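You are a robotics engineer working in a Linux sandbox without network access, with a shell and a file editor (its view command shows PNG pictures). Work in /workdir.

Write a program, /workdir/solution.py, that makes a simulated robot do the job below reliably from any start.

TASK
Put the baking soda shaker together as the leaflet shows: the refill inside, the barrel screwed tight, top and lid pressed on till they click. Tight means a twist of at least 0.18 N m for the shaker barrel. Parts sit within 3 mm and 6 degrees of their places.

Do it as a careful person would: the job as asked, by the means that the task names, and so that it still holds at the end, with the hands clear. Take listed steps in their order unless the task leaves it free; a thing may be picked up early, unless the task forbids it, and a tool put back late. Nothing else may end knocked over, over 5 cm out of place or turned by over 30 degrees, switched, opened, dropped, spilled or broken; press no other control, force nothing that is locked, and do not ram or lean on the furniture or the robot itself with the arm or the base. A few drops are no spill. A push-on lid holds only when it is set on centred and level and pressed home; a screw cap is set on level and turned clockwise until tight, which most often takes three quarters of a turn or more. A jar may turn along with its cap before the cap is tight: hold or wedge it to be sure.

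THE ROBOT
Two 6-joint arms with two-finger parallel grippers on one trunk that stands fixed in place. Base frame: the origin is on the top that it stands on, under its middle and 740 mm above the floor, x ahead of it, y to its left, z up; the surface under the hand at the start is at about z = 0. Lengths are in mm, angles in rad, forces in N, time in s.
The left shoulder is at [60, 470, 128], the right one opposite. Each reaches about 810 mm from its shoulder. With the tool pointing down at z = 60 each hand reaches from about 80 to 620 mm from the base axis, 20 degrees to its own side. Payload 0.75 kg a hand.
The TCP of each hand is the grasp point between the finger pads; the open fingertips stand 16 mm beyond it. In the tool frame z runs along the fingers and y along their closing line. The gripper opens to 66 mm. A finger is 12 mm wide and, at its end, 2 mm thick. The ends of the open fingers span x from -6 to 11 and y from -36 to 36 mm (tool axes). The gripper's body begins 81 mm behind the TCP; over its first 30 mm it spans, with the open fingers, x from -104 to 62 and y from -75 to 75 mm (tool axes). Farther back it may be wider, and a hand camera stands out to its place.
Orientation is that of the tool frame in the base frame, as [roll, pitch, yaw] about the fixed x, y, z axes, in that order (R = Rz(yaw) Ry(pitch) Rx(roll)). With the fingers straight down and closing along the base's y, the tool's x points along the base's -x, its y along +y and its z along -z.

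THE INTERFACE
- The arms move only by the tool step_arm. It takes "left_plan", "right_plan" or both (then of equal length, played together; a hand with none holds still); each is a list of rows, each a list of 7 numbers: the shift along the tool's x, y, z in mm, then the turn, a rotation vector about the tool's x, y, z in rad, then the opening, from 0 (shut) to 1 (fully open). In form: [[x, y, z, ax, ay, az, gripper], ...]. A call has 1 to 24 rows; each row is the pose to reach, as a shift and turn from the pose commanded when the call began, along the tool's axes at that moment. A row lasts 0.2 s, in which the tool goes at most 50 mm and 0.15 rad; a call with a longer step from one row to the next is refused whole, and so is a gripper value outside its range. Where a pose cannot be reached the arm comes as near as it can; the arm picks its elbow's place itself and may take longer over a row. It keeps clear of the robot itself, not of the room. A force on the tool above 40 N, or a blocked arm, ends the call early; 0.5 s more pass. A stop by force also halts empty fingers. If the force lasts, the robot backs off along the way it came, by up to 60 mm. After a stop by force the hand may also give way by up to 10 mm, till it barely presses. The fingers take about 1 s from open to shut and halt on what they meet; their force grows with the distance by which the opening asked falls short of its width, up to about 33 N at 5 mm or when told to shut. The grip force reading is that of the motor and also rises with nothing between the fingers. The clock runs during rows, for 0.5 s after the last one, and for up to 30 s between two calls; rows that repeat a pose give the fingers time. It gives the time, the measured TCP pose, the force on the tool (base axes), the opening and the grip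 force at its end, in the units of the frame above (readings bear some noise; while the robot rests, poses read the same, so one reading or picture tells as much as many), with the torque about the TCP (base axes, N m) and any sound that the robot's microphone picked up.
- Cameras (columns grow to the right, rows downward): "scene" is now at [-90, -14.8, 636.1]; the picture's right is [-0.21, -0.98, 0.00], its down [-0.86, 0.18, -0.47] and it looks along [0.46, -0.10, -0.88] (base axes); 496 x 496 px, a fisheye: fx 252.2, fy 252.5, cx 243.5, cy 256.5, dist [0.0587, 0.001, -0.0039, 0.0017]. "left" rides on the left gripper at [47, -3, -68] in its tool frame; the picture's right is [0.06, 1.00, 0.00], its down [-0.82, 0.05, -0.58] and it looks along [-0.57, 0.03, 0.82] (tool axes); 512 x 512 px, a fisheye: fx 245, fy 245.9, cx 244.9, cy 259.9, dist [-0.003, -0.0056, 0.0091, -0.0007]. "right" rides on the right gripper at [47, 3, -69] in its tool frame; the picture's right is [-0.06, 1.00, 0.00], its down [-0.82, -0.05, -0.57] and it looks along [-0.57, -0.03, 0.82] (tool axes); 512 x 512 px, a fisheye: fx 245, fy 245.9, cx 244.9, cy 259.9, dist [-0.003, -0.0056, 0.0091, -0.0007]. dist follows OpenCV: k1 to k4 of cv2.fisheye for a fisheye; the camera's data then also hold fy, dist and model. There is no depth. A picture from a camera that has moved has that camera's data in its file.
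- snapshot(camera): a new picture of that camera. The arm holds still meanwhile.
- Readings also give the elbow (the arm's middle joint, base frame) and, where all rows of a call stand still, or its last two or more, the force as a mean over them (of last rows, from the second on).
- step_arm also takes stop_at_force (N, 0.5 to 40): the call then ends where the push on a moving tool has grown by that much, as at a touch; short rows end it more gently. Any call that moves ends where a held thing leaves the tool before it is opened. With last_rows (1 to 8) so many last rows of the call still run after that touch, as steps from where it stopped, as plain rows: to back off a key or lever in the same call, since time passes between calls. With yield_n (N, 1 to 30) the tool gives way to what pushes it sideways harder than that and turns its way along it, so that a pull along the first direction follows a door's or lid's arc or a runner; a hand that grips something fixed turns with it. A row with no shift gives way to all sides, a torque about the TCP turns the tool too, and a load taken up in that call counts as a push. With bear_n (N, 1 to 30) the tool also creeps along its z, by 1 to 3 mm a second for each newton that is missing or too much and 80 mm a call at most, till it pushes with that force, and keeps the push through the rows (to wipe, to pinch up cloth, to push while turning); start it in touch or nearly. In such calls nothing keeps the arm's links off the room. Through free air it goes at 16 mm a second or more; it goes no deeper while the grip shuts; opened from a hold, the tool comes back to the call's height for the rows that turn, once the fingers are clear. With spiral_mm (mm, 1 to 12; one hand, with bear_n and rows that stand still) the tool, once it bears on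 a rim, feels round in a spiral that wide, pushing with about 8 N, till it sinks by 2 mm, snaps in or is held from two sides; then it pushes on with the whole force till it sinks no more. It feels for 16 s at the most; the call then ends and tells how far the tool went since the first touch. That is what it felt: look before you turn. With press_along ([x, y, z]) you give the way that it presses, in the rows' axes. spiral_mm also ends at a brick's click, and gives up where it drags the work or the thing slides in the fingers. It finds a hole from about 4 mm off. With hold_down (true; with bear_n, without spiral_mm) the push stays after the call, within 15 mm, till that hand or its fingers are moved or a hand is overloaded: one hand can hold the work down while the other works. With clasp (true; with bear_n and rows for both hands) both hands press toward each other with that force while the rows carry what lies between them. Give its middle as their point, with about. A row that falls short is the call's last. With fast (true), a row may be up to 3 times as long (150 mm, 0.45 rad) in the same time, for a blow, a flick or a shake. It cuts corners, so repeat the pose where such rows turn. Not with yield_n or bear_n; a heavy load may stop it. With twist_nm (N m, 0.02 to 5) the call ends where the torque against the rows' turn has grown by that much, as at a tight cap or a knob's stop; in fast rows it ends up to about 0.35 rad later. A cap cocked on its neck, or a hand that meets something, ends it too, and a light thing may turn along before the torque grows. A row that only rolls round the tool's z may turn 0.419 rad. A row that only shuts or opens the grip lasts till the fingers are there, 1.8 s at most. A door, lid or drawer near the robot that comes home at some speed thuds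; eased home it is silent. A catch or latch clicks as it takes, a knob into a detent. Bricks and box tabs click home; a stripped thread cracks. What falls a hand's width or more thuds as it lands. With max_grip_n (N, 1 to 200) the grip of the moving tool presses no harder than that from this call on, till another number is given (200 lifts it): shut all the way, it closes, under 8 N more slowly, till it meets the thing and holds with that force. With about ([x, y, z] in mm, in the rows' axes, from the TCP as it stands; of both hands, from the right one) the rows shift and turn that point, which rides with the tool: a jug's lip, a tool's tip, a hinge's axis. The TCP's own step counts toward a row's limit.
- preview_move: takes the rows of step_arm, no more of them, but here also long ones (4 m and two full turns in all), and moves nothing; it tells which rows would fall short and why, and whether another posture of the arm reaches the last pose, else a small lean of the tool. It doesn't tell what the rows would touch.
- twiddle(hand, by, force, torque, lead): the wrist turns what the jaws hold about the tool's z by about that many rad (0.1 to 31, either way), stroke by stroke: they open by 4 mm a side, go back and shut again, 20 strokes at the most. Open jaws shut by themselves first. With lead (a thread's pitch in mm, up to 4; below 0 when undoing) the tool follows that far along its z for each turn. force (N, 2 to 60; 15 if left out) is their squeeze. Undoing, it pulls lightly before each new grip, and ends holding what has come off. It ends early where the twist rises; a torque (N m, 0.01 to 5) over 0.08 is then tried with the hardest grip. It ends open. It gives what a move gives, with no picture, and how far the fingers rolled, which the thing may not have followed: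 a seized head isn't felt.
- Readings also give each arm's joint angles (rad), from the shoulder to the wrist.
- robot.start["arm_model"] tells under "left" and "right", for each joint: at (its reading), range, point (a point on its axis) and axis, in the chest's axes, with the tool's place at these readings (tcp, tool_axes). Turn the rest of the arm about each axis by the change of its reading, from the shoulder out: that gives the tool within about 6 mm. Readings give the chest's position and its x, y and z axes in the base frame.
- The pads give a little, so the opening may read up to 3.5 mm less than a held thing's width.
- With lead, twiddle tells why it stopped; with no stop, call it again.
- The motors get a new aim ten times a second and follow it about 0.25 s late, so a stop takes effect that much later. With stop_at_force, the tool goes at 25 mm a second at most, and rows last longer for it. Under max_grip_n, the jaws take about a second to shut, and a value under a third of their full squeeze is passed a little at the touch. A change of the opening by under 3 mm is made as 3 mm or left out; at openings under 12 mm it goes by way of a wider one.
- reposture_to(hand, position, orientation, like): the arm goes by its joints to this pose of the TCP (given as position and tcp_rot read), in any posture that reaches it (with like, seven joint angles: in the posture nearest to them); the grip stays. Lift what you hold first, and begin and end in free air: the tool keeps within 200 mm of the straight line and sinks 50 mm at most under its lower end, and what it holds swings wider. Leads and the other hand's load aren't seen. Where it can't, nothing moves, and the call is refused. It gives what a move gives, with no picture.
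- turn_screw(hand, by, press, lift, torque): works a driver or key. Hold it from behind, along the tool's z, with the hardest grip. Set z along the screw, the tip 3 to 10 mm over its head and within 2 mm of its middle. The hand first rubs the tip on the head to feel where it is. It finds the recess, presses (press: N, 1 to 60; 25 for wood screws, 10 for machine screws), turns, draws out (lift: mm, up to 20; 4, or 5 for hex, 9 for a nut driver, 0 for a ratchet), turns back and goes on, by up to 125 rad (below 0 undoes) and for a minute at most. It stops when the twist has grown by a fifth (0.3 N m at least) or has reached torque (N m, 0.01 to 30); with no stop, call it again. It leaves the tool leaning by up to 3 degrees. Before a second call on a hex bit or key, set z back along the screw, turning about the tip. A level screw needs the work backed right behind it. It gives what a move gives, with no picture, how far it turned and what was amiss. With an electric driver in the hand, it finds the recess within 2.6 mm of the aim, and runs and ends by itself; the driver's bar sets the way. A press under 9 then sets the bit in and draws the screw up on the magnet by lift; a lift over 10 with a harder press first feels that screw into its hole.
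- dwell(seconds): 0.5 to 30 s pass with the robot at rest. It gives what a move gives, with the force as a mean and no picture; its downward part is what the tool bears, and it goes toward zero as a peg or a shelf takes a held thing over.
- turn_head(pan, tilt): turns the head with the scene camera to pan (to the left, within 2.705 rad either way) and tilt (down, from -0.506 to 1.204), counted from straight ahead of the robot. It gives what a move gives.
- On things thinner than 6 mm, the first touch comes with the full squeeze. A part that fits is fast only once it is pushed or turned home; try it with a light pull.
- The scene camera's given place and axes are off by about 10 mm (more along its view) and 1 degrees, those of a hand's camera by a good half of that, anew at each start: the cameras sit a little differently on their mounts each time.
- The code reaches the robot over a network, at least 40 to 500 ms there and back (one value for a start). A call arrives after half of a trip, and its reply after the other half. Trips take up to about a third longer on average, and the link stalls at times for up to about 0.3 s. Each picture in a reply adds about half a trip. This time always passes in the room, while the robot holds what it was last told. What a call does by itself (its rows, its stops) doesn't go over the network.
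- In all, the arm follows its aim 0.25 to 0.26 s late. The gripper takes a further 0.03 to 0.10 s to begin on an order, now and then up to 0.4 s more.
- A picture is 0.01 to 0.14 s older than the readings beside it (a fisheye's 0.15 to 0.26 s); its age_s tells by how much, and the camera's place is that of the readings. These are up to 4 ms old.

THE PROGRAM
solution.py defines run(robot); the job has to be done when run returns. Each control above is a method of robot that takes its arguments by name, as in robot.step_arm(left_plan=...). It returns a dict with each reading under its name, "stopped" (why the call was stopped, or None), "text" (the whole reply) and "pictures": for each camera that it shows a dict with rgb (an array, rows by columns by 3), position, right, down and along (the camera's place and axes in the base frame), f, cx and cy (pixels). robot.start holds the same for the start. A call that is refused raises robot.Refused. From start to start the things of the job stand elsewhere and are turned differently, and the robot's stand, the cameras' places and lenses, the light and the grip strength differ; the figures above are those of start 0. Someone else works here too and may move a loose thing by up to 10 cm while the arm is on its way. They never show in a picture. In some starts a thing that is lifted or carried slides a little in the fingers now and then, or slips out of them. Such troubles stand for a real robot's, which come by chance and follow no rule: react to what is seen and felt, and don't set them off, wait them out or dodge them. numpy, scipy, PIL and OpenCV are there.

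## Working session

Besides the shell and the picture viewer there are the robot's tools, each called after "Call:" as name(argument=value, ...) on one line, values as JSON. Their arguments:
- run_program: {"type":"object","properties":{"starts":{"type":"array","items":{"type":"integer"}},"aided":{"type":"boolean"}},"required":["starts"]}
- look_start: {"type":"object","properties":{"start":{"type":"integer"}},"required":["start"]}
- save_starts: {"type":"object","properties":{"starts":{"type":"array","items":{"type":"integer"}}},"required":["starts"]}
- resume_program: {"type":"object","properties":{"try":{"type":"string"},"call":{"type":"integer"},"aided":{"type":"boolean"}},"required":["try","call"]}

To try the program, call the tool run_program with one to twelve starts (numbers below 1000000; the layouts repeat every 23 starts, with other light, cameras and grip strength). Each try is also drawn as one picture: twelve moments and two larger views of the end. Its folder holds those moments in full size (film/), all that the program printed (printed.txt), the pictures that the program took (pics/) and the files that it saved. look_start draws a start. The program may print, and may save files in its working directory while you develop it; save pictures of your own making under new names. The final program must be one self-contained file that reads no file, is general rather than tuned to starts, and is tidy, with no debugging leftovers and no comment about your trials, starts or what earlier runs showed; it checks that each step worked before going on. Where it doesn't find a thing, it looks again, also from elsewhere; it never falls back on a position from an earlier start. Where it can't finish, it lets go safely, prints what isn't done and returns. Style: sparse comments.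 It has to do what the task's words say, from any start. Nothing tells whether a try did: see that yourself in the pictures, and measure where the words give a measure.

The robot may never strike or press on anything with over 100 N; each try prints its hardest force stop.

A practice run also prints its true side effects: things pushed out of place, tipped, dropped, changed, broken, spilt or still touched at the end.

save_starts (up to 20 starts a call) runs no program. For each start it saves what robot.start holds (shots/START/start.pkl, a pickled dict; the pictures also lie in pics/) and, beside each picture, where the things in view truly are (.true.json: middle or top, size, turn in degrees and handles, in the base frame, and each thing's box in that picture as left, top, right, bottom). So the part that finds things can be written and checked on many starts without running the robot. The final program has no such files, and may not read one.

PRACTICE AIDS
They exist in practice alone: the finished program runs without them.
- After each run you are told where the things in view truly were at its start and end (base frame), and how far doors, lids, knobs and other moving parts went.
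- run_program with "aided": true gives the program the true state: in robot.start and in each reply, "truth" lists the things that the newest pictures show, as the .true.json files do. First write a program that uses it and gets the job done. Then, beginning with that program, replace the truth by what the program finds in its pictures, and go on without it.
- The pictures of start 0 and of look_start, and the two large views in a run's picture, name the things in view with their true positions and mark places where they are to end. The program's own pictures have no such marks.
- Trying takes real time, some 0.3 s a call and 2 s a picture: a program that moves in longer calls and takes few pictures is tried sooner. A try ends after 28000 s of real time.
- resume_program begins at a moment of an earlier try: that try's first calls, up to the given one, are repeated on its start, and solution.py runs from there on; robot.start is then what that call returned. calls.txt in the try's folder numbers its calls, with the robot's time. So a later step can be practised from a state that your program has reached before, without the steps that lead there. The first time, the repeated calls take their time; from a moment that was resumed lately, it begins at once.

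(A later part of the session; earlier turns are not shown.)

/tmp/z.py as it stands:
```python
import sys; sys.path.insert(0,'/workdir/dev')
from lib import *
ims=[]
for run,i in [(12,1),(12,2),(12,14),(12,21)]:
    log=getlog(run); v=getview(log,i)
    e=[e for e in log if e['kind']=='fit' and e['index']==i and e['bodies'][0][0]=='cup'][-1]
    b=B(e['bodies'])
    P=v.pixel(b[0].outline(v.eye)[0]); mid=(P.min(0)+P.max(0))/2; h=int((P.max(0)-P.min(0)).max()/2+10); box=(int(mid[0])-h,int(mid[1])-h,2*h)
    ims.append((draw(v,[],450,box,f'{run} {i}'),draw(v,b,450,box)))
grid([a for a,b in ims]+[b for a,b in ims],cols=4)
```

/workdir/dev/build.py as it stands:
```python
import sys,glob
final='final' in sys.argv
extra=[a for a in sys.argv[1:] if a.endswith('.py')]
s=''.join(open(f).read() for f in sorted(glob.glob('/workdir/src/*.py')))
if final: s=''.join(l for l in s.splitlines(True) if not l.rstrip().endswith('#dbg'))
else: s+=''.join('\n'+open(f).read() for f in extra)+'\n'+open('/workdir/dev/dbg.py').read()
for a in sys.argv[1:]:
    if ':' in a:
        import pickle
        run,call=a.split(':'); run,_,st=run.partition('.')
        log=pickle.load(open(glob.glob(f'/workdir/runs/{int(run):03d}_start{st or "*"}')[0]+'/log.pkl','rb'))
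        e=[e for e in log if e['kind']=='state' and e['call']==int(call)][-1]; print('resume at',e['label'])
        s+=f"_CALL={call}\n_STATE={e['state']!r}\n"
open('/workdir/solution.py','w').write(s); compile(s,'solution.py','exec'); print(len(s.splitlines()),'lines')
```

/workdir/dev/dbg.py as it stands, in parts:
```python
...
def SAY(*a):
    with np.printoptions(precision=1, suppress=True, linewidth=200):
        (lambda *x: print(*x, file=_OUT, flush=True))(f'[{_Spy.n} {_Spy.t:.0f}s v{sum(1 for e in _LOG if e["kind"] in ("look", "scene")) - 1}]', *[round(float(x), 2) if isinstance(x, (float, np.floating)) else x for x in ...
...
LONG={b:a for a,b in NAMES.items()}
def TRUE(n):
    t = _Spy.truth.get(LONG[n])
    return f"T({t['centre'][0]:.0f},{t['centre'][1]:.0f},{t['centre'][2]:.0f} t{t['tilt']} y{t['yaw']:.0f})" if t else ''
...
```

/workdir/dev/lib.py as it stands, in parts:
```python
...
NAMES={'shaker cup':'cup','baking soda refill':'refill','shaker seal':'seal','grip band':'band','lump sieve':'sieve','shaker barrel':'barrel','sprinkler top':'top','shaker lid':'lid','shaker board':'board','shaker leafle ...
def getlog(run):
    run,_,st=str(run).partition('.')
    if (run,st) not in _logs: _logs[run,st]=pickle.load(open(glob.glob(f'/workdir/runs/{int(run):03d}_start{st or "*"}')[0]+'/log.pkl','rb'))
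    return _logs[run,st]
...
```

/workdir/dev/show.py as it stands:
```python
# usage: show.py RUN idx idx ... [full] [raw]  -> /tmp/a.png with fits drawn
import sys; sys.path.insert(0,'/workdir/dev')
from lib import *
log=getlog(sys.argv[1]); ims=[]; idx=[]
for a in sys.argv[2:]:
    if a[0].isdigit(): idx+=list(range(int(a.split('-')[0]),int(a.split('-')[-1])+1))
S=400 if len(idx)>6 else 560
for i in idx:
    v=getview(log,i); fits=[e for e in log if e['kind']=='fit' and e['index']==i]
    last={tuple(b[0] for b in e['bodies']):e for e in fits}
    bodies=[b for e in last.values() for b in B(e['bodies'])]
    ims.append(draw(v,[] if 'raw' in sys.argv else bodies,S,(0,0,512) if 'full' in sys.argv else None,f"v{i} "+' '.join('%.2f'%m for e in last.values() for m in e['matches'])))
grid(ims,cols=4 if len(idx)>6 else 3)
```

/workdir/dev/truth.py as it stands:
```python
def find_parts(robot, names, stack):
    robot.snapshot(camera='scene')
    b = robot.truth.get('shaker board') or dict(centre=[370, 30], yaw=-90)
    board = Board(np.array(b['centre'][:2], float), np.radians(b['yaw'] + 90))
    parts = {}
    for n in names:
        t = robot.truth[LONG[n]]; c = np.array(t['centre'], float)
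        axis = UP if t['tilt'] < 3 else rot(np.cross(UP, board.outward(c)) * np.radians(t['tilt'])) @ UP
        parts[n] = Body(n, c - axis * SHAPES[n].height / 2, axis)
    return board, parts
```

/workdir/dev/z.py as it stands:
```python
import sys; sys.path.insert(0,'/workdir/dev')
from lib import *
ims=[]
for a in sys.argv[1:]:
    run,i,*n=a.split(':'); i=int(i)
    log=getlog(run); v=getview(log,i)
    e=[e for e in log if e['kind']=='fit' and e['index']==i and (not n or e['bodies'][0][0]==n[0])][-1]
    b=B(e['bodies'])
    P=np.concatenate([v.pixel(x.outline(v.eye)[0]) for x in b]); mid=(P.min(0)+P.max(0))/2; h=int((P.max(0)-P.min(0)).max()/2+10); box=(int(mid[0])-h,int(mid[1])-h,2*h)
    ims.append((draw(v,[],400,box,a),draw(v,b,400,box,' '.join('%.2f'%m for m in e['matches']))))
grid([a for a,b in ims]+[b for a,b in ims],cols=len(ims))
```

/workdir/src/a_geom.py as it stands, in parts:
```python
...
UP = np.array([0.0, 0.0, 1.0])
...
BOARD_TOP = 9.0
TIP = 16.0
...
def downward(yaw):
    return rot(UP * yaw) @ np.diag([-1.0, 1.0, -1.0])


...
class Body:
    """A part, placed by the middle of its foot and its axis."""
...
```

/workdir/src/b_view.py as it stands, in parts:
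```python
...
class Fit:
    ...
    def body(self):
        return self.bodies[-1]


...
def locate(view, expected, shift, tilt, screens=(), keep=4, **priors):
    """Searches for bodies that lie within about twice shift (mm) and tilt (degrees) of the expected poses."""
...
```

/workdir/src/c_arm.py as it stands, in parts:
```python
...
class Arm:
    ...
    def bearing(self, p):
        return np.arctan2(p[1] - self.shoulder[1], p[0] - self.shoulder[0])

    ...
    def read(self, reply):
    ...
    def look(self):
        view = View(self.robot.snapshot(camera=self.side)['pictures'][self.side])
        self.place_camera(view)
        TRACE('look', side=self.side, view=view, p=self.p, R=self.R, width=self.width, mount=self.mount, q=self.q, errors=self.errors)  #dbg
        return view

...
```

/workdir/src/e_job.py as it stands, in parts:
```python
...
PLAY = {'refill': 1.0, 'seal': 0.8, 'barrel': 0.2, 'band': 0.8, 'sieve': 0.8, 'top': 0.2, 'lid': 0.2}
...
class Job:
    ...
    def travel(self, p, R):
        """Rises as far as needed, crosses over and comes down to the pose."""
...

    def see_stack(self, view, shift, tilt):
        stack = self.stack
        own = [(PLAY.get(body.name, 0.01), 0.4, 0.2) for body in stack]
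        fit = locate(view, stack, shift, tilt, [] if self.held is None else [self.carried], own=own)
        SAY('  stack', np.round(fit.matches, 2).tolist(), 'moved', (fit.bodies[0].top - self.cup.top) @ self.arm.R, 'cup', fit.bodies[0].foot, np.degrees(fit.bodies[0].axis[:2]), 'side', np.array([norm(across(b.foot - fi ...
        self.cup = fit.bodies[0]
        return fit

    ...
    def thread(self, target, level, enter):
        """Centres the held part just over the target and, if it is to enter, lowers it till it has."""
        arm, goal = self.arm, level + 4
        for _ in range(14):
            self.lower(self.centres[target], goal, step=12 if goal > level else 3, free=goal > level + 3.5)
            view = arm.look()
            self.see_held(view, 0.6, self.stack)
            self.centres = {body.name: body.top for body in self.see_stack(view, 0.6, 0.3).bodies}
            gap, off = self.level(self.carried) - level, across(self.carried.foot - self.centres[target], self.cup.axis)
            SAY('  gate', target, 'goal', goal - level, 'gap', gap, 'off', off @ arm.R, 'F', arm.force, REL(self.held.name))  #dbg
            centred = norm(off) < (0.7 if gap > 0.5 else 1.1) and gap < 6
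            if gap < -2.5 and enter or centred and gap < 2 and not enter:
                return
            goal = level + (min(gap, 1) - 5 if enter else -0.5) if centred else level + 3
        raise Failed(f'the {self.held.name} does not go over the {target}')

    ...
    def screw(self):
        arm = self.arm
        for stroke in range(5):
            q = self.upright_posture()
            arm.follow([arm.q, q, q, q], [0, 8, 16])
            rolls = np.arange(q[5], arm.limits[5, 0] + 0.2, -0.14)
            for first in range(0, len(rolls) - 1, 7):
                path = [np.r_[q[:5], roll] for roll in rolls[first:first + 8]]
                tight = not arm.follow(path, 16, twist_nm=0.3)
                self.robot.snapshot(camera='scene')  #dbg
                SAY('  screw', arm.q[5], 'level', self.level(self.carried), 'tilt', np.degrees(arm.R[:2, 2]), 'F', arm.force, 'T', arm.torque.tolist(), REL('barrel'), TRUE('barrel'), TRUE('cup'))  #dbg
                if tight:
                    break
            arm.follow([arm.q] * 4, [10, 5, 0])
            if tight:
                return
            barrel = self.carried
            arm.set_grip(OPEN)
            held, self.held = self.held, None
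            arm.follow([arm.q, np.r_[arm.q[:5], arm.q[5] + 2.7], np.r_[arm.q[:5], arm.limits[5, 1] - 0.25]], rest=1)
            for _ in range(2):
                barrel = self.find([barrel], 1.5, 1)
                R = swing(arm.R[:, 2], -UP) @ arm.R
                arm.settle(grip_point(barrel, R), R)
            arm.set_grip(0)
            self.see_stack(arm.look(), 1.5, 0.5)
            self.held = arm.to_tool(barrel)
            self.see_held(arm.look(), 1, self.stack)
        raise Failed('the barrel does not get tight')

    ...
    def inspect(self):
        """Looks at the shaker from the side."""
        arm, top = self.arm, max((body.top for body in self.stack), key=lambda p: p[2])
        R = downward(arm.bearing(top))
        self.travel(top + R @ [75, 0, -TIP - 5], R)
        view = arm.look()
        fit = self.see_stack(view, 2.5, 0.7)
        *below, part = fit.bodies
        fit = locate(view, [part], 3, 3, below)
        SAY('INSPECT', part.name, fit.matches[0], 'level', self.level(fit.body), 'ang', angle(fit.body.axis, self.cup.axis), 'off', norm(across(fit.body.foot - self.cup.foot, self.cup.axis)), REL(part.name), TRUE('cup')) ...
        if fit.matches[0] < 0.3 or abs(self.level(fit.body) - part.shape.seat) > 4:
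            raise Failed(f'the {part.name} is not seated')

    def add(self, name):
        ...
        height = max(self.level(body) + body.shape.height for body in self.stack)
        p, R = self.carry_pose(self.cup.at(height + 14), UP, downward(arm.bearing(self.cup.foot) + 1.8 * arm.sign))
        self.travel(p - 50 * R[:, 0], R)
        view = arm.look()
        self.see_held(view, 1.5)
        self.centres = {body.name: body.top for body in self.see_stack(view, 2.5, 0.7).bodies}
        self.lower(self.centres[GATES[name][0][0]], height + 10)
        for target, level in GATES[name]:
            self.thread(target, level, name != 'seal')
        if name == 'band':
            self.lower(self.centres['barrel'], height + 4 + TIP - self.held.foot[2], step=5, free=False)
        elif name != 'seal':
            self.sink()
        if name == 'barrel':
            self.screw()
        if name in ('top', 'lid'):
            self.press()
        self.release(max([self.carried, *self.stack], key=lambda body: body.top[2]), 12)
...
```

View /tmp/a.png

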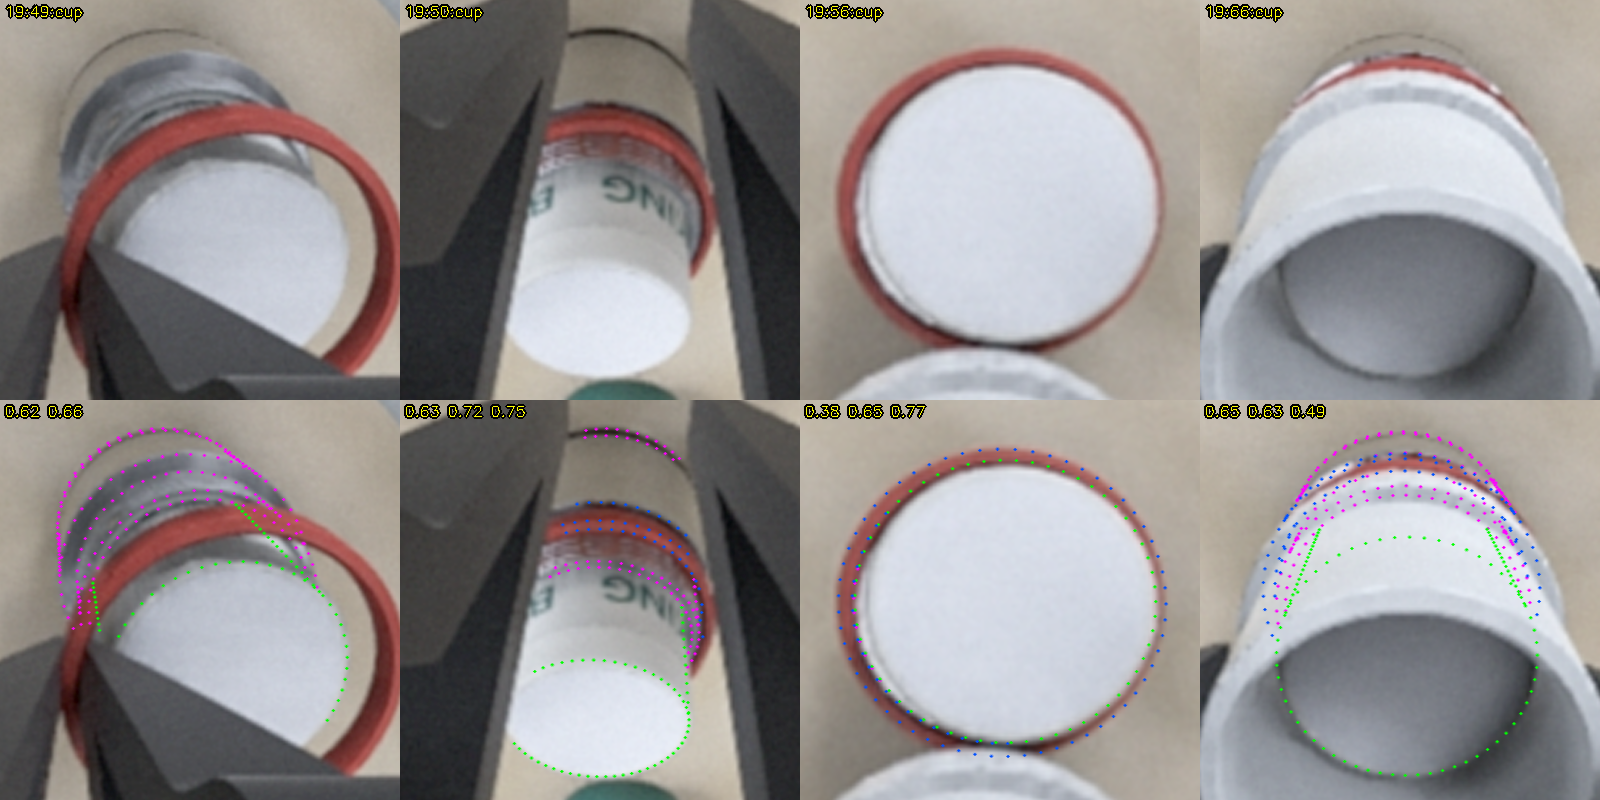

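```bash
cd /workdir; python3 - <<'E'
import sys; sys.path.insert(0,'dev')
from lib import *
log=getlog('19')
last=None
for e in log:
    if e['kind']=='call' and e['call']>158:
        T={t['name']:t for t in e['reply'].get('truth') or []}
        s=[(NAMES[n],T[n]['centre'],T[n]['tilt'],T[n]['yaw']) for n in ('shaker cup','shaker seal','shaker barrel') if n in T]
        if s!=last and s: print(e['call'],s)
        last=s
print(T.get('shaker seal'))
E
python3 dev/z.py 19:48:seal 19:49:seal 19:50:seal 19:71:barrel; ls runs/019_start19 runs/019_start19/film
```

```text
159 [('cup', [222.0, -10.0, 38.0], 0, 8.0), ('seal', [266.0, 16.0, 111.0], 1, -108.0), ('barrel', [218.0, 374.0, 38.0], 0, -32.0)]
160 [('cup', [222.0, -10.0, 38.0], 0, 8.0), ('seal', [220.0, -9.0, 109.0], 1, -109.0), ('barrel', [218.0, 374.0, 38.0], 0, -32.0)]
161 [('cup', [222.0, -10.0, 38.0], 0, 8.0), ('seal', [221.0, -9.0, 101.0], 1, -109.0), ('barrel', [218.0, 374.0, 38.0], 0, -32.0)]
162 [('cup', [222.0, -10.0, 38.0], 0, 8.0), ('seal', [222.0, -8.0, 100.0], 1, -109.0), ('barrel', [218.0, 374.0, 38.0], 0, -32.0)]
163 [('cup', [222.0, -10.0, 38.0], 0, 8.0), ('seal', [222.0, -8.0, 97.0], 1, -109.0), ('barrel', [218.0, 374.0, 38.0], 0, -32.0)]
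165 [('cup', [221.0, -8.0, 40.0], 4, 8.0), ('seal', [221.0, -6.0, 63.0], 17, -110.0), ('barrel', [218.0, 374.0, 38.0], 0, -32.0)]
166 [('cup', [222.0, -10.0, 38.0], 0, 8.0), ('seal', [222.0, -9.0, 61.0], 14, -109.0), ('barrel', [218.0, 374.0, 38.0], 0, -32.0)]
183 [('cup', [222.0, -10.0, 38.0], 0, 8.0), ('seal', [222.0, -9.0, 61.0], 14, -109.0), ('barrel', [217.0, 374.0, 69.0], 0, -32.0)]
185 [('cup', [222.0, -10.0, 38.0], 0, 8.0), ('seal', [222.0, -9.0, 61.0], 14, -109.0), ('barrel', [216.0, 374.0, 146.0], 0, -32.0)]
186 [('cup', [222.0, -10.0, 38.0], 0, 8.0), ('seal', [222.0, -9.0, 61.0], 14, -109.0), ('barrel', [263.0, 17.0, 142.0], 1, 27.0)]
187 [('cup', [222.0, -10.0, 38.0], 0, 8.0), ('seal', [222.0, -9.0, 61.0], 14, -109.0), ('barrel', [265.0, 17.0, 137.0], 1, 27.0)]
189 [('cup', [222.0, -10.0, 38.0], 0, 8.0), ('seal', [222.0, -9.0, 61.0], 14, -109.0), ('barrel', [221.0, -10.0, 134.0], 0, 27.0)]
190 [('cup', [222.0, -10.0, 38.0], 0, 8.0), ('seal', [222.0, -9.0, 61.0], 14, -109.0), ('barrel', [222.0, -10.0, 130.0], 0, 27.0)]
191 [('cup', [222.0, -10.0, 38.0], 0, 8.0), ('seal', [222.0, -9.0, 61.0], 14, -109.0), ('barrel', [222.0, -9.0, 128.0], 0, 27.0)]
192 [('cup', [222.0, -10.0, 38.0], 0, 8.0), ('seal', [222.0, -9.0, 61.0], 14, -109.0), ('barrel', [221.0, -10.0, 129.0], 1, 27.0)]
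194 [('cup', [222.0, -10.0, 38.0], 0, 8.0), ('seal', [222.0, -9.0, 61.0], 14, -109.0), ('barrel', [221.0, -10.0, 121.0], 1, 28.0)]
196 [('cup', [222.0, -10.0, 38.0], 0, 8.0), ('seal', [222.0, -9.0, 61.0], 14, -109.0), ('barrel', [221.0, -10.0, 116.0], 1, 28.0)]
198 [('cup', [222.0, -10.0, 38.0], 0, 8.0), ('seal', [222.0, -9.0, 61.0], 14, -109.0), ('barrel', [221.0, -9.0, 108.0], 1, 28.0)]
200 [('cup', [222.0, -10.0, 38.0], 1, 8.0), ('seal', [222.0, -10.0, 61.0], 13, -109.0), ('barrel', [223.0, -9.0, 100.0], 1, 28.0)]
202 [('cup', [222.0, -10.0, 38.0], 0, 8.0), ('seal', [222.0, -9.0, 61.0], 13, -109.0), ('barrel', [223.0, -9.0, 101.0], 0, 28.0)]
204 [('cup', [222.0, -10.0, 38.0], 0, 8.0), ('seal', [222.0, -10.0, 61.0], 13, -109.0), ('barrel', [223.0, -9.0, 100.0], 1, 29.0)]
208 [('cup', [222.0, -10.0, 38.0], 0, 8.0), ('seal', [222.0, -10.0, 61.0], 13, -109.0), ('barrel', [223.0, -10.0, 100.0], 1, 29.0)]
210 [('cup', [222.0, -10.0, 38.0], 0, 8.0), ('seal', [222.0, -10.0, 61.0], 13, -109.0), ('barrel', [223.0, -10.0, 100.0], 0, 29.0)]
212 [('cup', [222.0, -10.0, 38.0], 0, 8.0), ('seal', [222.0, -10.0, 61.0], 13, -109.0), ('barrel', [222.0, -10.0, 100.0], 1, 29.0)]
217 [('cup', [222.0, -10.0, 38.0], 0, 8.0), ('seal', [222.0, -10.0, 61.0], 13, -109.0), ('barrel', [222.0, -10.0, 99.0], 1, 29.0)]
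218 [('cup', [222.0, -10.0, 38.0], 0, 8.0), ('seal', [222.0, -10.0, 61.0], 12, -109.0), ('barrel', [223.0, -11.0, 97.0], 1, 29.0)]
220 [('cup', [222.0, -9.0, 38.0], 0, 8.0), ('seal', [222.0, -9.0, 61.0], 12, -109.0), ('barrel', [222.0, -11.0, 98.0], 1, 30.0)]
222 [('cup', [222.0, -10.0, 38.0], 0, 8.0), ('seal', [222.0, -9.0, 61.0], 12, -109.0), ('barrel', [222.0, -11.0, 98.0], 0, 30.0)]
224 [('cup', [222.0, -9.0, 38.0], 0, 8.0), ('seal', [222.0, -9.0, 61.0], 12, -109.0), ('barrel', [222.0, -11.0, 98.0], 0, 30.0)]
226 [('cup', [222.0, -9.0, 38.0], 0, 8.0), ('seal', [222.0, -9.0, 61.0], 12, -109.0), ('barrel', [222.0, -10.0, 98.0], 0, 29.0)]
{'name': 'shaker seal', 'centre': [222.0, -9.0, 61.0], 'size': [59.0, 59.0, 8.0], 'yaw': -109.0, 'tilt': 12, 'foot_top_z': [48.0, 73.0]}
runs/019_start19:
calls.txt
film
film.png
log.pkl
pics
printed.txt
say.txt
solution.py

runs/019_start19/film:
00_0s.png
01_14s.png
02_37s.png
03_55s.png
04_75s.png
05_95s.png
06_121s.png
07_145s.png
08_184s.png
09_221s.png
10_275s.png
11_309s.png
```

View /tmp/a.png

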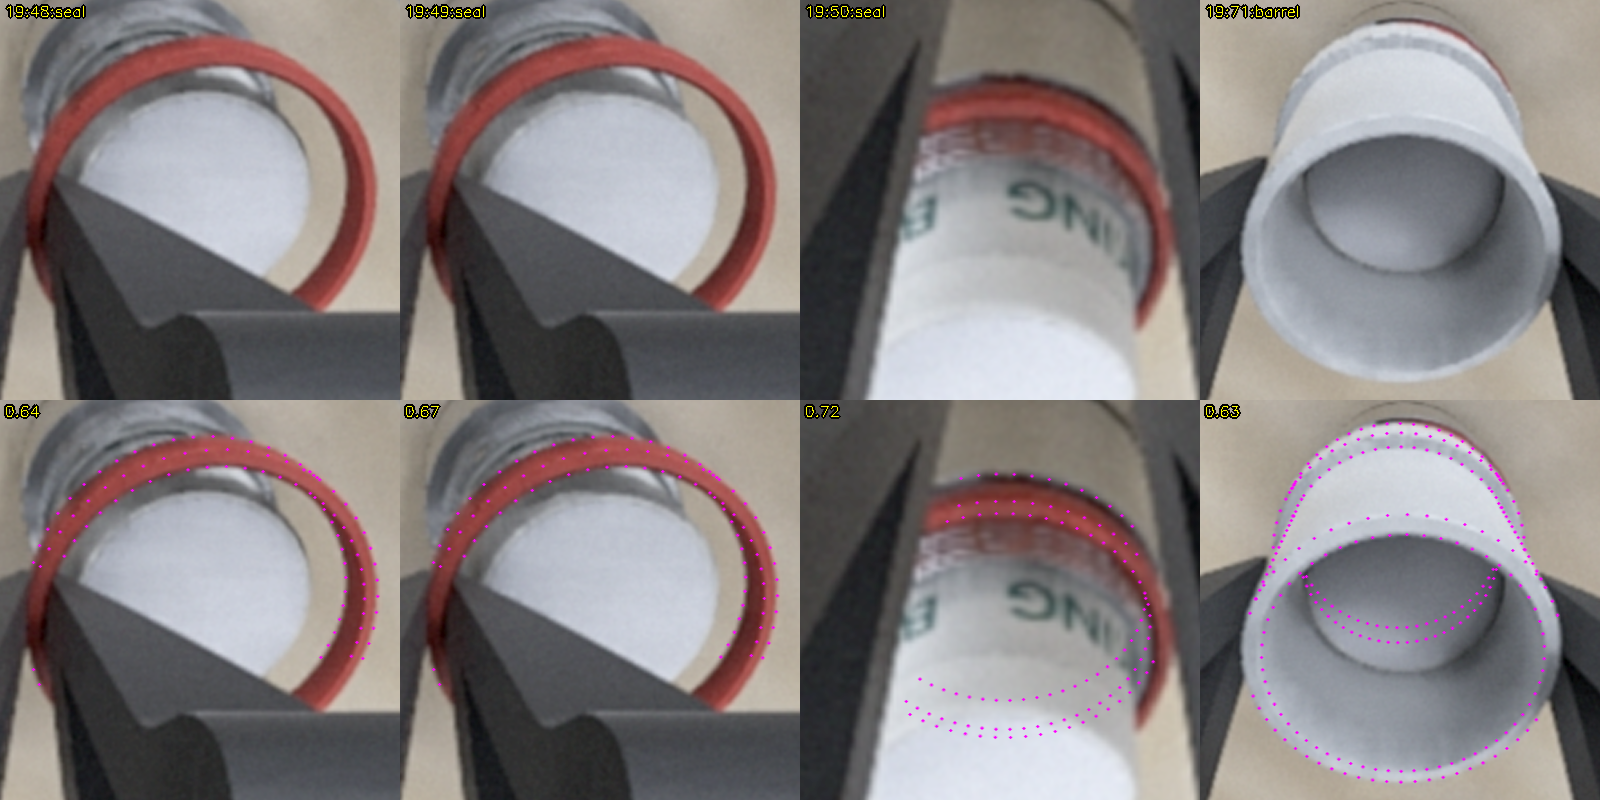

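```bash
cd /workdir; python3 - <<'E'
s=open('src/e_job.py').read()
s=s.replace('''        stack = self.stack
        own = [(PLAY.get(body.name, 0.01), 0.4, 0.2) for body in stack]
        fit = locate(view, stack, shift, tilt, [] if self.held is None else [self.carried], own=own)
''','''        self.cup = Body('cup', self.cup.top * [1, 1, 0] + BOARD_TOP * UP, UP)
        stack = self.stack
        own = [(PLAY.get(body.name, 0.01), 0.4, 0.2) for body in stack]
        fit = locate(view, stack, [shift, shift, 0.7], 0.4, [] if self.held is None else [self.carried], own=own)
''')
s=s.replace("def see_stack(self, view, shift, tilt):","def see_stack(self, view, shift):")
s=s.replace("self.see_stack(view, 0.6, 0.3)","self.see_stack(view, 0.6)").replace("self.see_stack(arm.look(), 1.5, 0.5)","self.see_stack(arm.look(), 1.5)").replace("self.see_stack(view, 2.5, 0.7)","self.see_stack(view, 2.5)")
s=s.replace('''            if gap < -2.5 and enter or centred and gap < 2 and not enter:
                return
            goal = level + (min(gap, 1) - 5 if enter else -0.5) if centred else level + 3
''','''            if gap < -2.5 and enter or centred and 0 < gap < 3.5 and not enter:
                return
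            goal = level + (1.5 if not enter else min(gap, 1) - 5 if centred else 3)
''')
s=s.replace('''            self.thread(target, level, name != 'seal')
''','''            self.thread(target, height + 2 + TIP - self.held.foot[2] if name == 'seal' else level, name != 'seal')
''')
s=s.replace('''        R = downward(arm.bearing(top))
        self.travel(top''','''        R = downward(arm.bearing(top))
        arm.grip = 1.0
        self.travel(top''')
open('src/e_job.py','w').write(s)
E
python3 dev/build.py dev/truth.py 19:155
```

```text
resume at holding seal
1178 lines
```

Call:
resume_program(try="019_start19", call=155, aided=true)

```text
start 19: the program ran to its end; ended at 321 s after 84 calls; force stops 0; side effects: sh barrel is still touched; picture: runs/020_start19/film.png
truly, at the start (base frame, mm): shaker cup middle [254.0, 125.0, 38.0], turned 15.0 degrees; baking soda refill middle [256.0, 251.0, 50.0], turned 135.0 degrees; shaker seal middle [306.0, 396.0, 13.0], turned -92.0 degrees; grip band middle [280.0, 0.0, 23.0], turned -22.0 degrees; lump sieve middle [197.0, -228.0, 17.0], turned 31.0 degrees; shaker barrel middle [218.0, 374.0, 38.0], turned -32.0 degrees; sprinkler top middle [298.0, -173.0, 25.0], turned 11.0 degrees; shaker lid middle [109.0, 76.0, 6.0], turned -167.0 degrees; shaker board middle [357.0, 84.0, 5.0], turned -92.0 degrees; shaker leaflet middle [677.0, 80.0, 133.0], turned -90.0 degrees
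truly, at the end (base frame, mm): shaker cup middle [223.0, -12.0, 38.0], turned 8.0 degrees; baking soda refill middle [223.0, -11.0, 55.0], turned -143.0 degrees; shaker seal middle [223.0, -12.0, 62.0], turned -110.0 degrees; grip band middle [375.0, 124.0, 23.0], turned -6.0 degrees; lump sieve middle [197.0, -228.0, 17.0], turned 31.0 degrees; shaker barrel middle [223.0, -11.0, 100.0], turned 28.0 degrees; sprinkler top middle [298.0, -173.0, 25.0], turned 11.0 degrees; shaker lid middle [109.0, 76.0, 6.0], turned -167.0 degrees; shaker board middle [357.0, 84.0, 5.0], turned -92.0 degrees
 level, name != 'seal')
    ~~~~~~~~~~~^^^^^^^^^^^^^^^^^^^^^^^^^^^^^^^^^^^^^^^^^^^^^^^^^^^^^^^^^^^^^^^^^^^^^^^^^^^^^^^^^^^^^^^^^^^
  File "solution.py", line 967, in thread
    raise Failed(f'the {self.held.name} does not go over the {target}')
<run_path>.Failed: the barrel does not go over the cup

real 170 cpu 19
```

```bash
cd /workdir; head -24 runs/020_start19/say.txt | cut -c1-200; cat > dev/tr.py <<'E'
# usage: tr.py RUN first last name name...
import sys; sys.path.insert(0,'/workdir/dev')
from lib import *
log=getlog(sys.argv[1]); last=None; LONG={b:a for a,b in NAMES.items()}
for e in log:
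    if e['kind']=='call' and int(sys.argv[2])<=e['call']<=int(sys.argv[3]):
        T={t['name']:t for t in e['reply'].get('truth') or []}
        s=' '.join(f"{n}{[int(x) for x in T[LONG[n]]['centre']]} t{T[LONG[n]]['tilt']} y{T[LONG[n]]['yaw']:.0f}" for n in sys.argv[4:] if LONG[n] in T)
        if s!=last and s: print(e['call'],e['name'],s)
        last=s
E
python3 dev/tr.py 20 155 170 cup refill seal; python3 dev/z.py 20:2:cup 20:3:cup 20:4:cup 20:5:cup
```

```text
[155 0s v-1] CHECK seal
[155 0s v-1] CHECK holding seal
[155 0s v-1] travel left [282.5  -6.3 127.2] room 37.31 z 150.0 11
[159 227s v0]   held seal 0.7 foot [ 3.6 27.6 18.8] axis [-1.6  0.2] w 2.5
[159 227s v0]   stack [0.73, 0.82] moved [-0.4  2.1  1. ] cup [221.9  -8.8   8. ] [-0.7  0.2] side [0.  0.7]
[162 230s v1]   held seal 0.68 foot [ 3.6 27.6 18.8] axis [-1.7  0.2] w 2.5
[162 230s v1]   stack [0.64, 0.55] moved [ 0.  -0.1 -0.4] cup [220.9  -9.1   9.4] [0.3 0.4] side [0.  0.7]
[162 230s v1]   gate cup goal 4.0 gap 5.5 off [-0.2  0.7  0. ] F [ 3.1 -8.6  4. ] R(0,2,91.0 t1)
[164 232s v2]   held seal 0.67 foot [ 3.6 27.7 19. ] axis [-0.3  0.2] w 2.5
[164 232s v2]   stack [0.58, 0.45] moved [-0.1  0.  -1.1] cup [221.4  -9.2  10.1] [-0.1  0.5] side [0.  0.7]
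[164 232s v2]   gate cup goal 1.5 gap -1.15 off [-1.7  0.3  0.1] F [  4.1 -12.1   2.1] R(1,2,86.0 t0)
[166 234s v3]   held seal 0.68 foot [ 3.5 27.7 19. ] axis [0.8 0.2] w 2.5
[166 234s v3]   stack [0.5, 0.5] moved [-0.1  0.3 -0. ] cup [221.1  -8.9   9. ] [0.  0.5] side [0.  0.3]
[166 234s v3]   gate cup goal 1.5 gap 3.14 off [-0.2 -0.2  0. ] F [-4.   9.2 -3.3] R(0,1,89.0 t1)
[168 237s v3] travel left [197.2  63.  116.4] room 38.28 z 150.0 27
[173 247s v4]   stack [0.38, 0.6, 0.39] moved [-3.1  0.2  0.6] cup [221.5 -10.5   8.5] [ 0.8 -0.7] side [0.  1.1 0.3]
[173 247s v4] INSPECT seal 0.43 level 38.51 ang 3.77 off 0.65 R(0,-1,50.0 t19) T(222,-10,38 t0 y8)
[173 247s v4] CHECK barrel
[173 247s v4] grip plan barrel left room 63.88 lean 0.0 q [ 0.6 -0.4  2.6 -0.1  1.  -0. ]
[173 247s v4] travel left [218. 374. 118.] room 34.95 z 117.57 12
[176 253s v5]   find barrel 0.78 moved [5.5 0.8 1.5] ang 0.06 tool [ -4.1   5.7 109.8] T(218,374,38 t0 y-32)
[178 255s v6]   find barrel 0.69 moved [ 0.4 -0.1 -0. ] ang 0.11 tool [ 0.1  0.7 83.5] T(218,374,38 t0 y-32)
[180 257s v7]   find barrel 0.69 moved [ 0.2 -0.2  0.2] ang 0.02 tool [-0.3 -0.1 79.5] T(218,374,38 t0 y-32)
[182 259s v8]   find barrel 0.62 moved [ 0.1  0.3 -0.1] ang 0.15 tool [ 0.1 -0.1 53.7] T(218,374,38 t0 y-32)
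156 step_arm cup[222, -10, 38] t0 y8 refill[222, -9, 55] t0 y-142 seal[306, 393, 134] t1 y-88
157 step_arm cup[222, -10, 38] t0 y8 refill[222, -9, 55] t0 y-142 seal[266, 15, 135] t1 y-108
158 step_arm cup[222, -10, 38] t0 y8 refill[222, -9, 55] t0 y-142 seal[265, 16, 111] t1 y-108
160 step_arm cup[222, -10, 38] t0 y8 refill[222, -9, 55] t0 y-142 seal[219, -9, 109] t1 y-109
161 step_arm cup[222, -10, 38] t0 y8 refill[222, -9, 55] t0 y-142 seal[222, -9, 105] t1 y-109
162 snapshot cup[222, -10, 38] t0 y8 refill[222, -9, 55] t0 y-142 seal[222, -8, 104] t1 y-109
163 step_arm cup[222, -10, 38] t0 y8 refill[222, -9, 55] t0 y-142 seal[223, -8, 99] t0 y-109
165 step_arm cup[222, -10, 38] t0 y8 refill[222, -9, 55] t0 y-142 seal[222, -9, 102] t1 y-109
167 step_arm cup[222, -10, 38] t0 y8 refill[222, -9, 55] t0 y-142 seal[222, -11, 63] t19 y-110Traceback (most recent call last):
  File "/workdir/dev/z.py", line 7, in <module>
    e=[e for e in log if e['kind']=='fit' and e['index']==i and (not n or e['bodies'][0][0]==n[0])][-1]
      ~~~~~~~~~~~~~~~~~~~~~~~~~~~~~~~~~~~~~~~~~~~~~~~~~~~~~~~~~~~~~~~~~~~~~~~~~~~~~~~~~~~~~~~~~~~~~^^^^
IndexError: list index out of range
```

View /tmp/a.png

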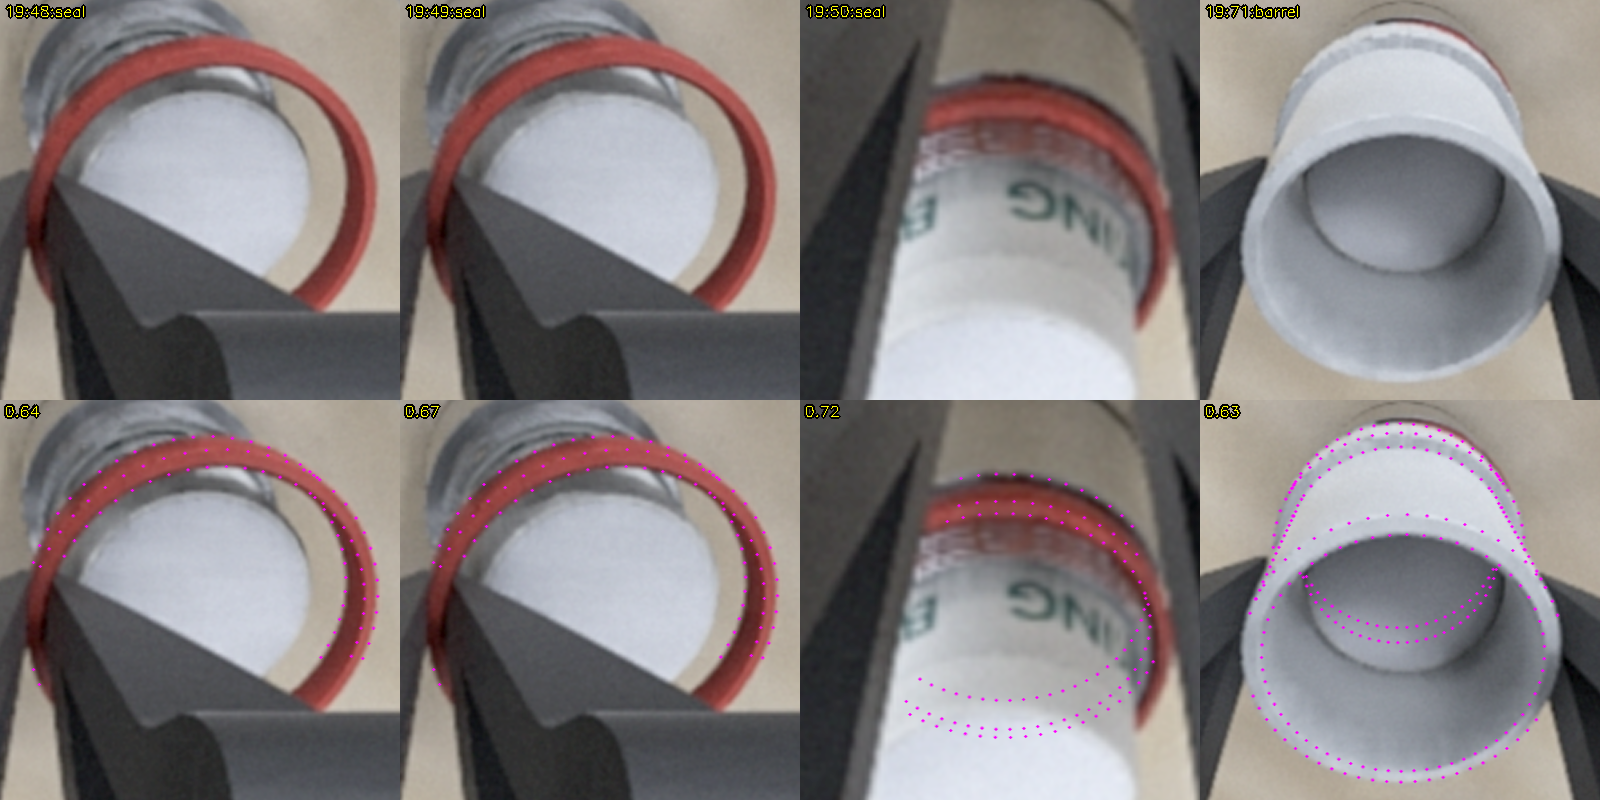

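```bash
cd /workdir; python3 dev/z.py 20:2:cup 20:3:cup 20:3:seal 20:4:cup; python3 - <<'E'
import sys; sys.path.insert(0,'dev')
from lib import *
log=getlog('20')
for e in log:
    if e['kind']=='call' and 165<=e['call']<=168:
        r=e['reply']; print(e['call'],e['name'],np.array(e['args'].get('left_plan',[])).round(2).tolist(),r.get('time_s'),r.get('left_position'),r.get('left_width'))
E
```

```text
165 step_arm [[-0.51, -0.85, -5.2, 0.0, 0.02, -0.0, 0.0]] 233.8 [246.4, -25.1, 115.9] 2.5
166 snapshot [] None None None
167 step_arm [[0.0, 0.0, 0.0, 0.0, 0.0, 0.0, 0.27]] 236.0 [246.5, -26.2, 115.8] 18.6
168 step_arm [[0.43, -0.57, -9.29, 0.01, -0.0, -0.0, 0.27], [-0.03, -0.22, -18.08, 0.01, -0.0, -0.0, 0.27]] 237.2 [246.4, -25.7, 130.7] 18.6
```

View /tmp/a.png

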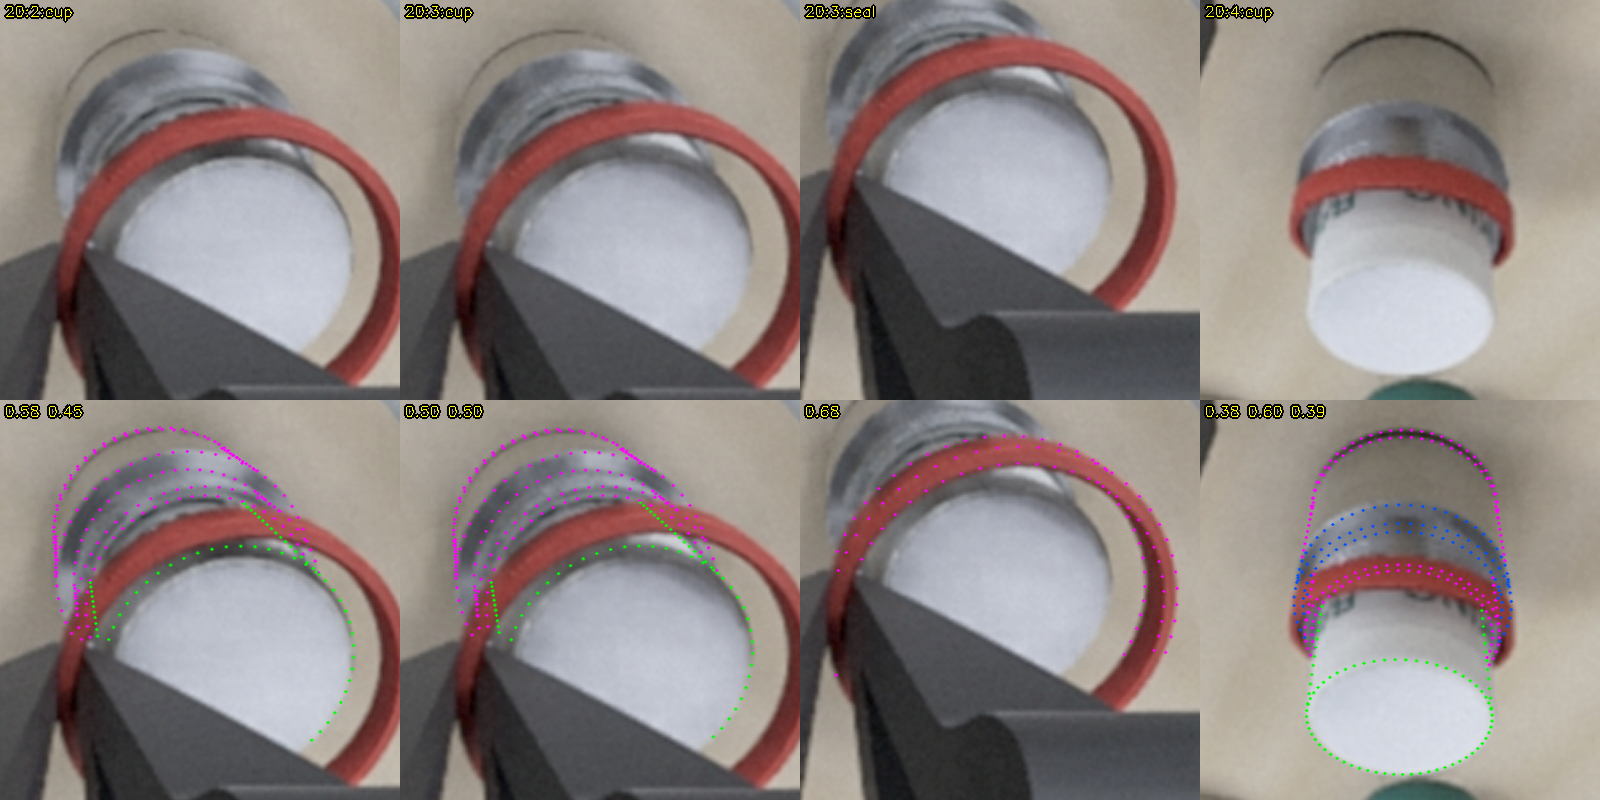

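```bash
cd /workdir; python3 dev/tr.py 17 88 98 seal; python3 dev/tr.py 16 15 22 band; python3 dev/show.py 17 24 25 14 raw
```

```text
88 step_arm seal[308, 397, 13] t0 y-97
92 step_arm seal[309, 397, 13] t0 y-97
93 step_arm seal[310, 398, 13] t0 y-93
15 step_arm band[280, 0, 23] t0 y-22
17 step_arm band[281, 1, 23] t0 y-22
18 step_arm band[280, 1, 44] t1 y-23
19 snapshot band[280, 1, 42] t1 y-23
20 step_arm band[278, -1, 23] t0 y-27
```

View /tmp/a.png

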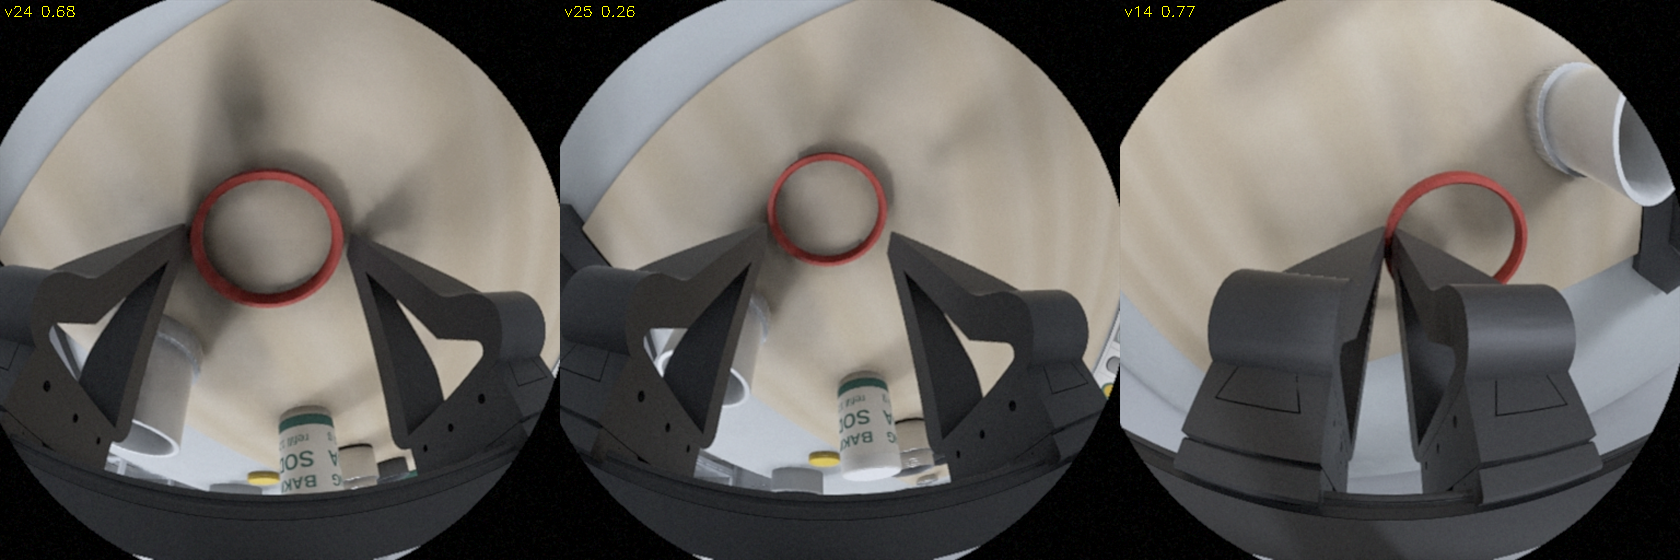

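```bash
cd /workdir; cat > dev/e8.py <<'E'
def run(robot):
    def st(rows, **k):
        r = robot.step_arm(left_plan=rows, **k)
        SAY(rows[-1], k, 'w', r['left_width'], 'g', r['left_grip_force'], 'z', r['left_position'][2], TRUE('seal'))
    for f in (1, 1.5, 2, 3):
        for i in range(4): st([[0,0,0,0,0,0,0]], max_grip_n=f)
        robot.snapshot(camera='left')
        st([[0,0,-5*k,0,0,0,0] for k in range(1,5)], max_grip_n=f)
        robot.snapshot(camera='left')
        for i in range(4): st([[0,0,0,0,0,0,0]]*8, max_grip_n=f)
        robot.snapshot(camera='left')
        st([[0,0,5*k,0,0,0,0] for k in range(1,5)], max_grip_n=f)
        st([[0,0,0,0,0,0,1]], max_grip_n=f)
E
python3 dev/build.py dev/e8.py
```

```text
1179 lines
```

Call:
resume_program(try="017_start19", call=91, aided=true)

```text
start 19: the program ran to its end; ended at 229 s after 56 calls; force stops 0; side effects: none; picture: runs/021_start19/film.png
truly, at the start (base frame, mm): shaker cup middle [254.0, 125.0, 38.0], turned 15.0 degrees; baking soda refill middle [256.0, 251.0, 50.0], turned 135.0 degrees; shaker seal middle [306.0, 396.0, 13.0], turned -92.0 degrees; grip band middle [280.0, 0.0, 23.0], turned -22.0 degrees; lump sieve middle [197.0, -228.0, 17.0], turned 31.0 degrees; shaker barrel middle [218.0, 374.0, 38.0], turned -32.0 degrees; sprinkler top middle [298.0, -173.0, 25.0], turned 11.0 degrees; shaker lid middle [109.0, 76.0, 6.0], turned -167.0 degrees; shaker board middle [357.0, 84.0, 5.0], turned -92.0 degrees; shaker leaflet middle [677.0, 80.0, 133.0], turned -90.0 degrees
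truly, at the end (base frame, mm): shaker cup middle [254.0, 125.0, 38.0], turned 15.0 degrees; baking soda refill middle [256.0, 251.0, 50.0], turned 135.0 degrees; shaker seal middle [309.0, 396.0, 13.0], turned -91.0 degrees; grip band middle [281.0, -1.0, 23.0], turned -16.0 degrees; lump sieve middle [197.0, -228.0, 17.0], turned 31.0 degrees; shaker barrel middle [218.0, 374.0, 38.0], turned -32.0 degrees; sprinkler top middle [298.0, -173.0, 25.0], turned 11.0 degrees; shaker lid middle [109.0, 76.0, 6.0], turned -167.0 degrees; shaker board middle [357.0, 84.0, 5.0], turned -92.0 degrees
real 119 cpu 0
```

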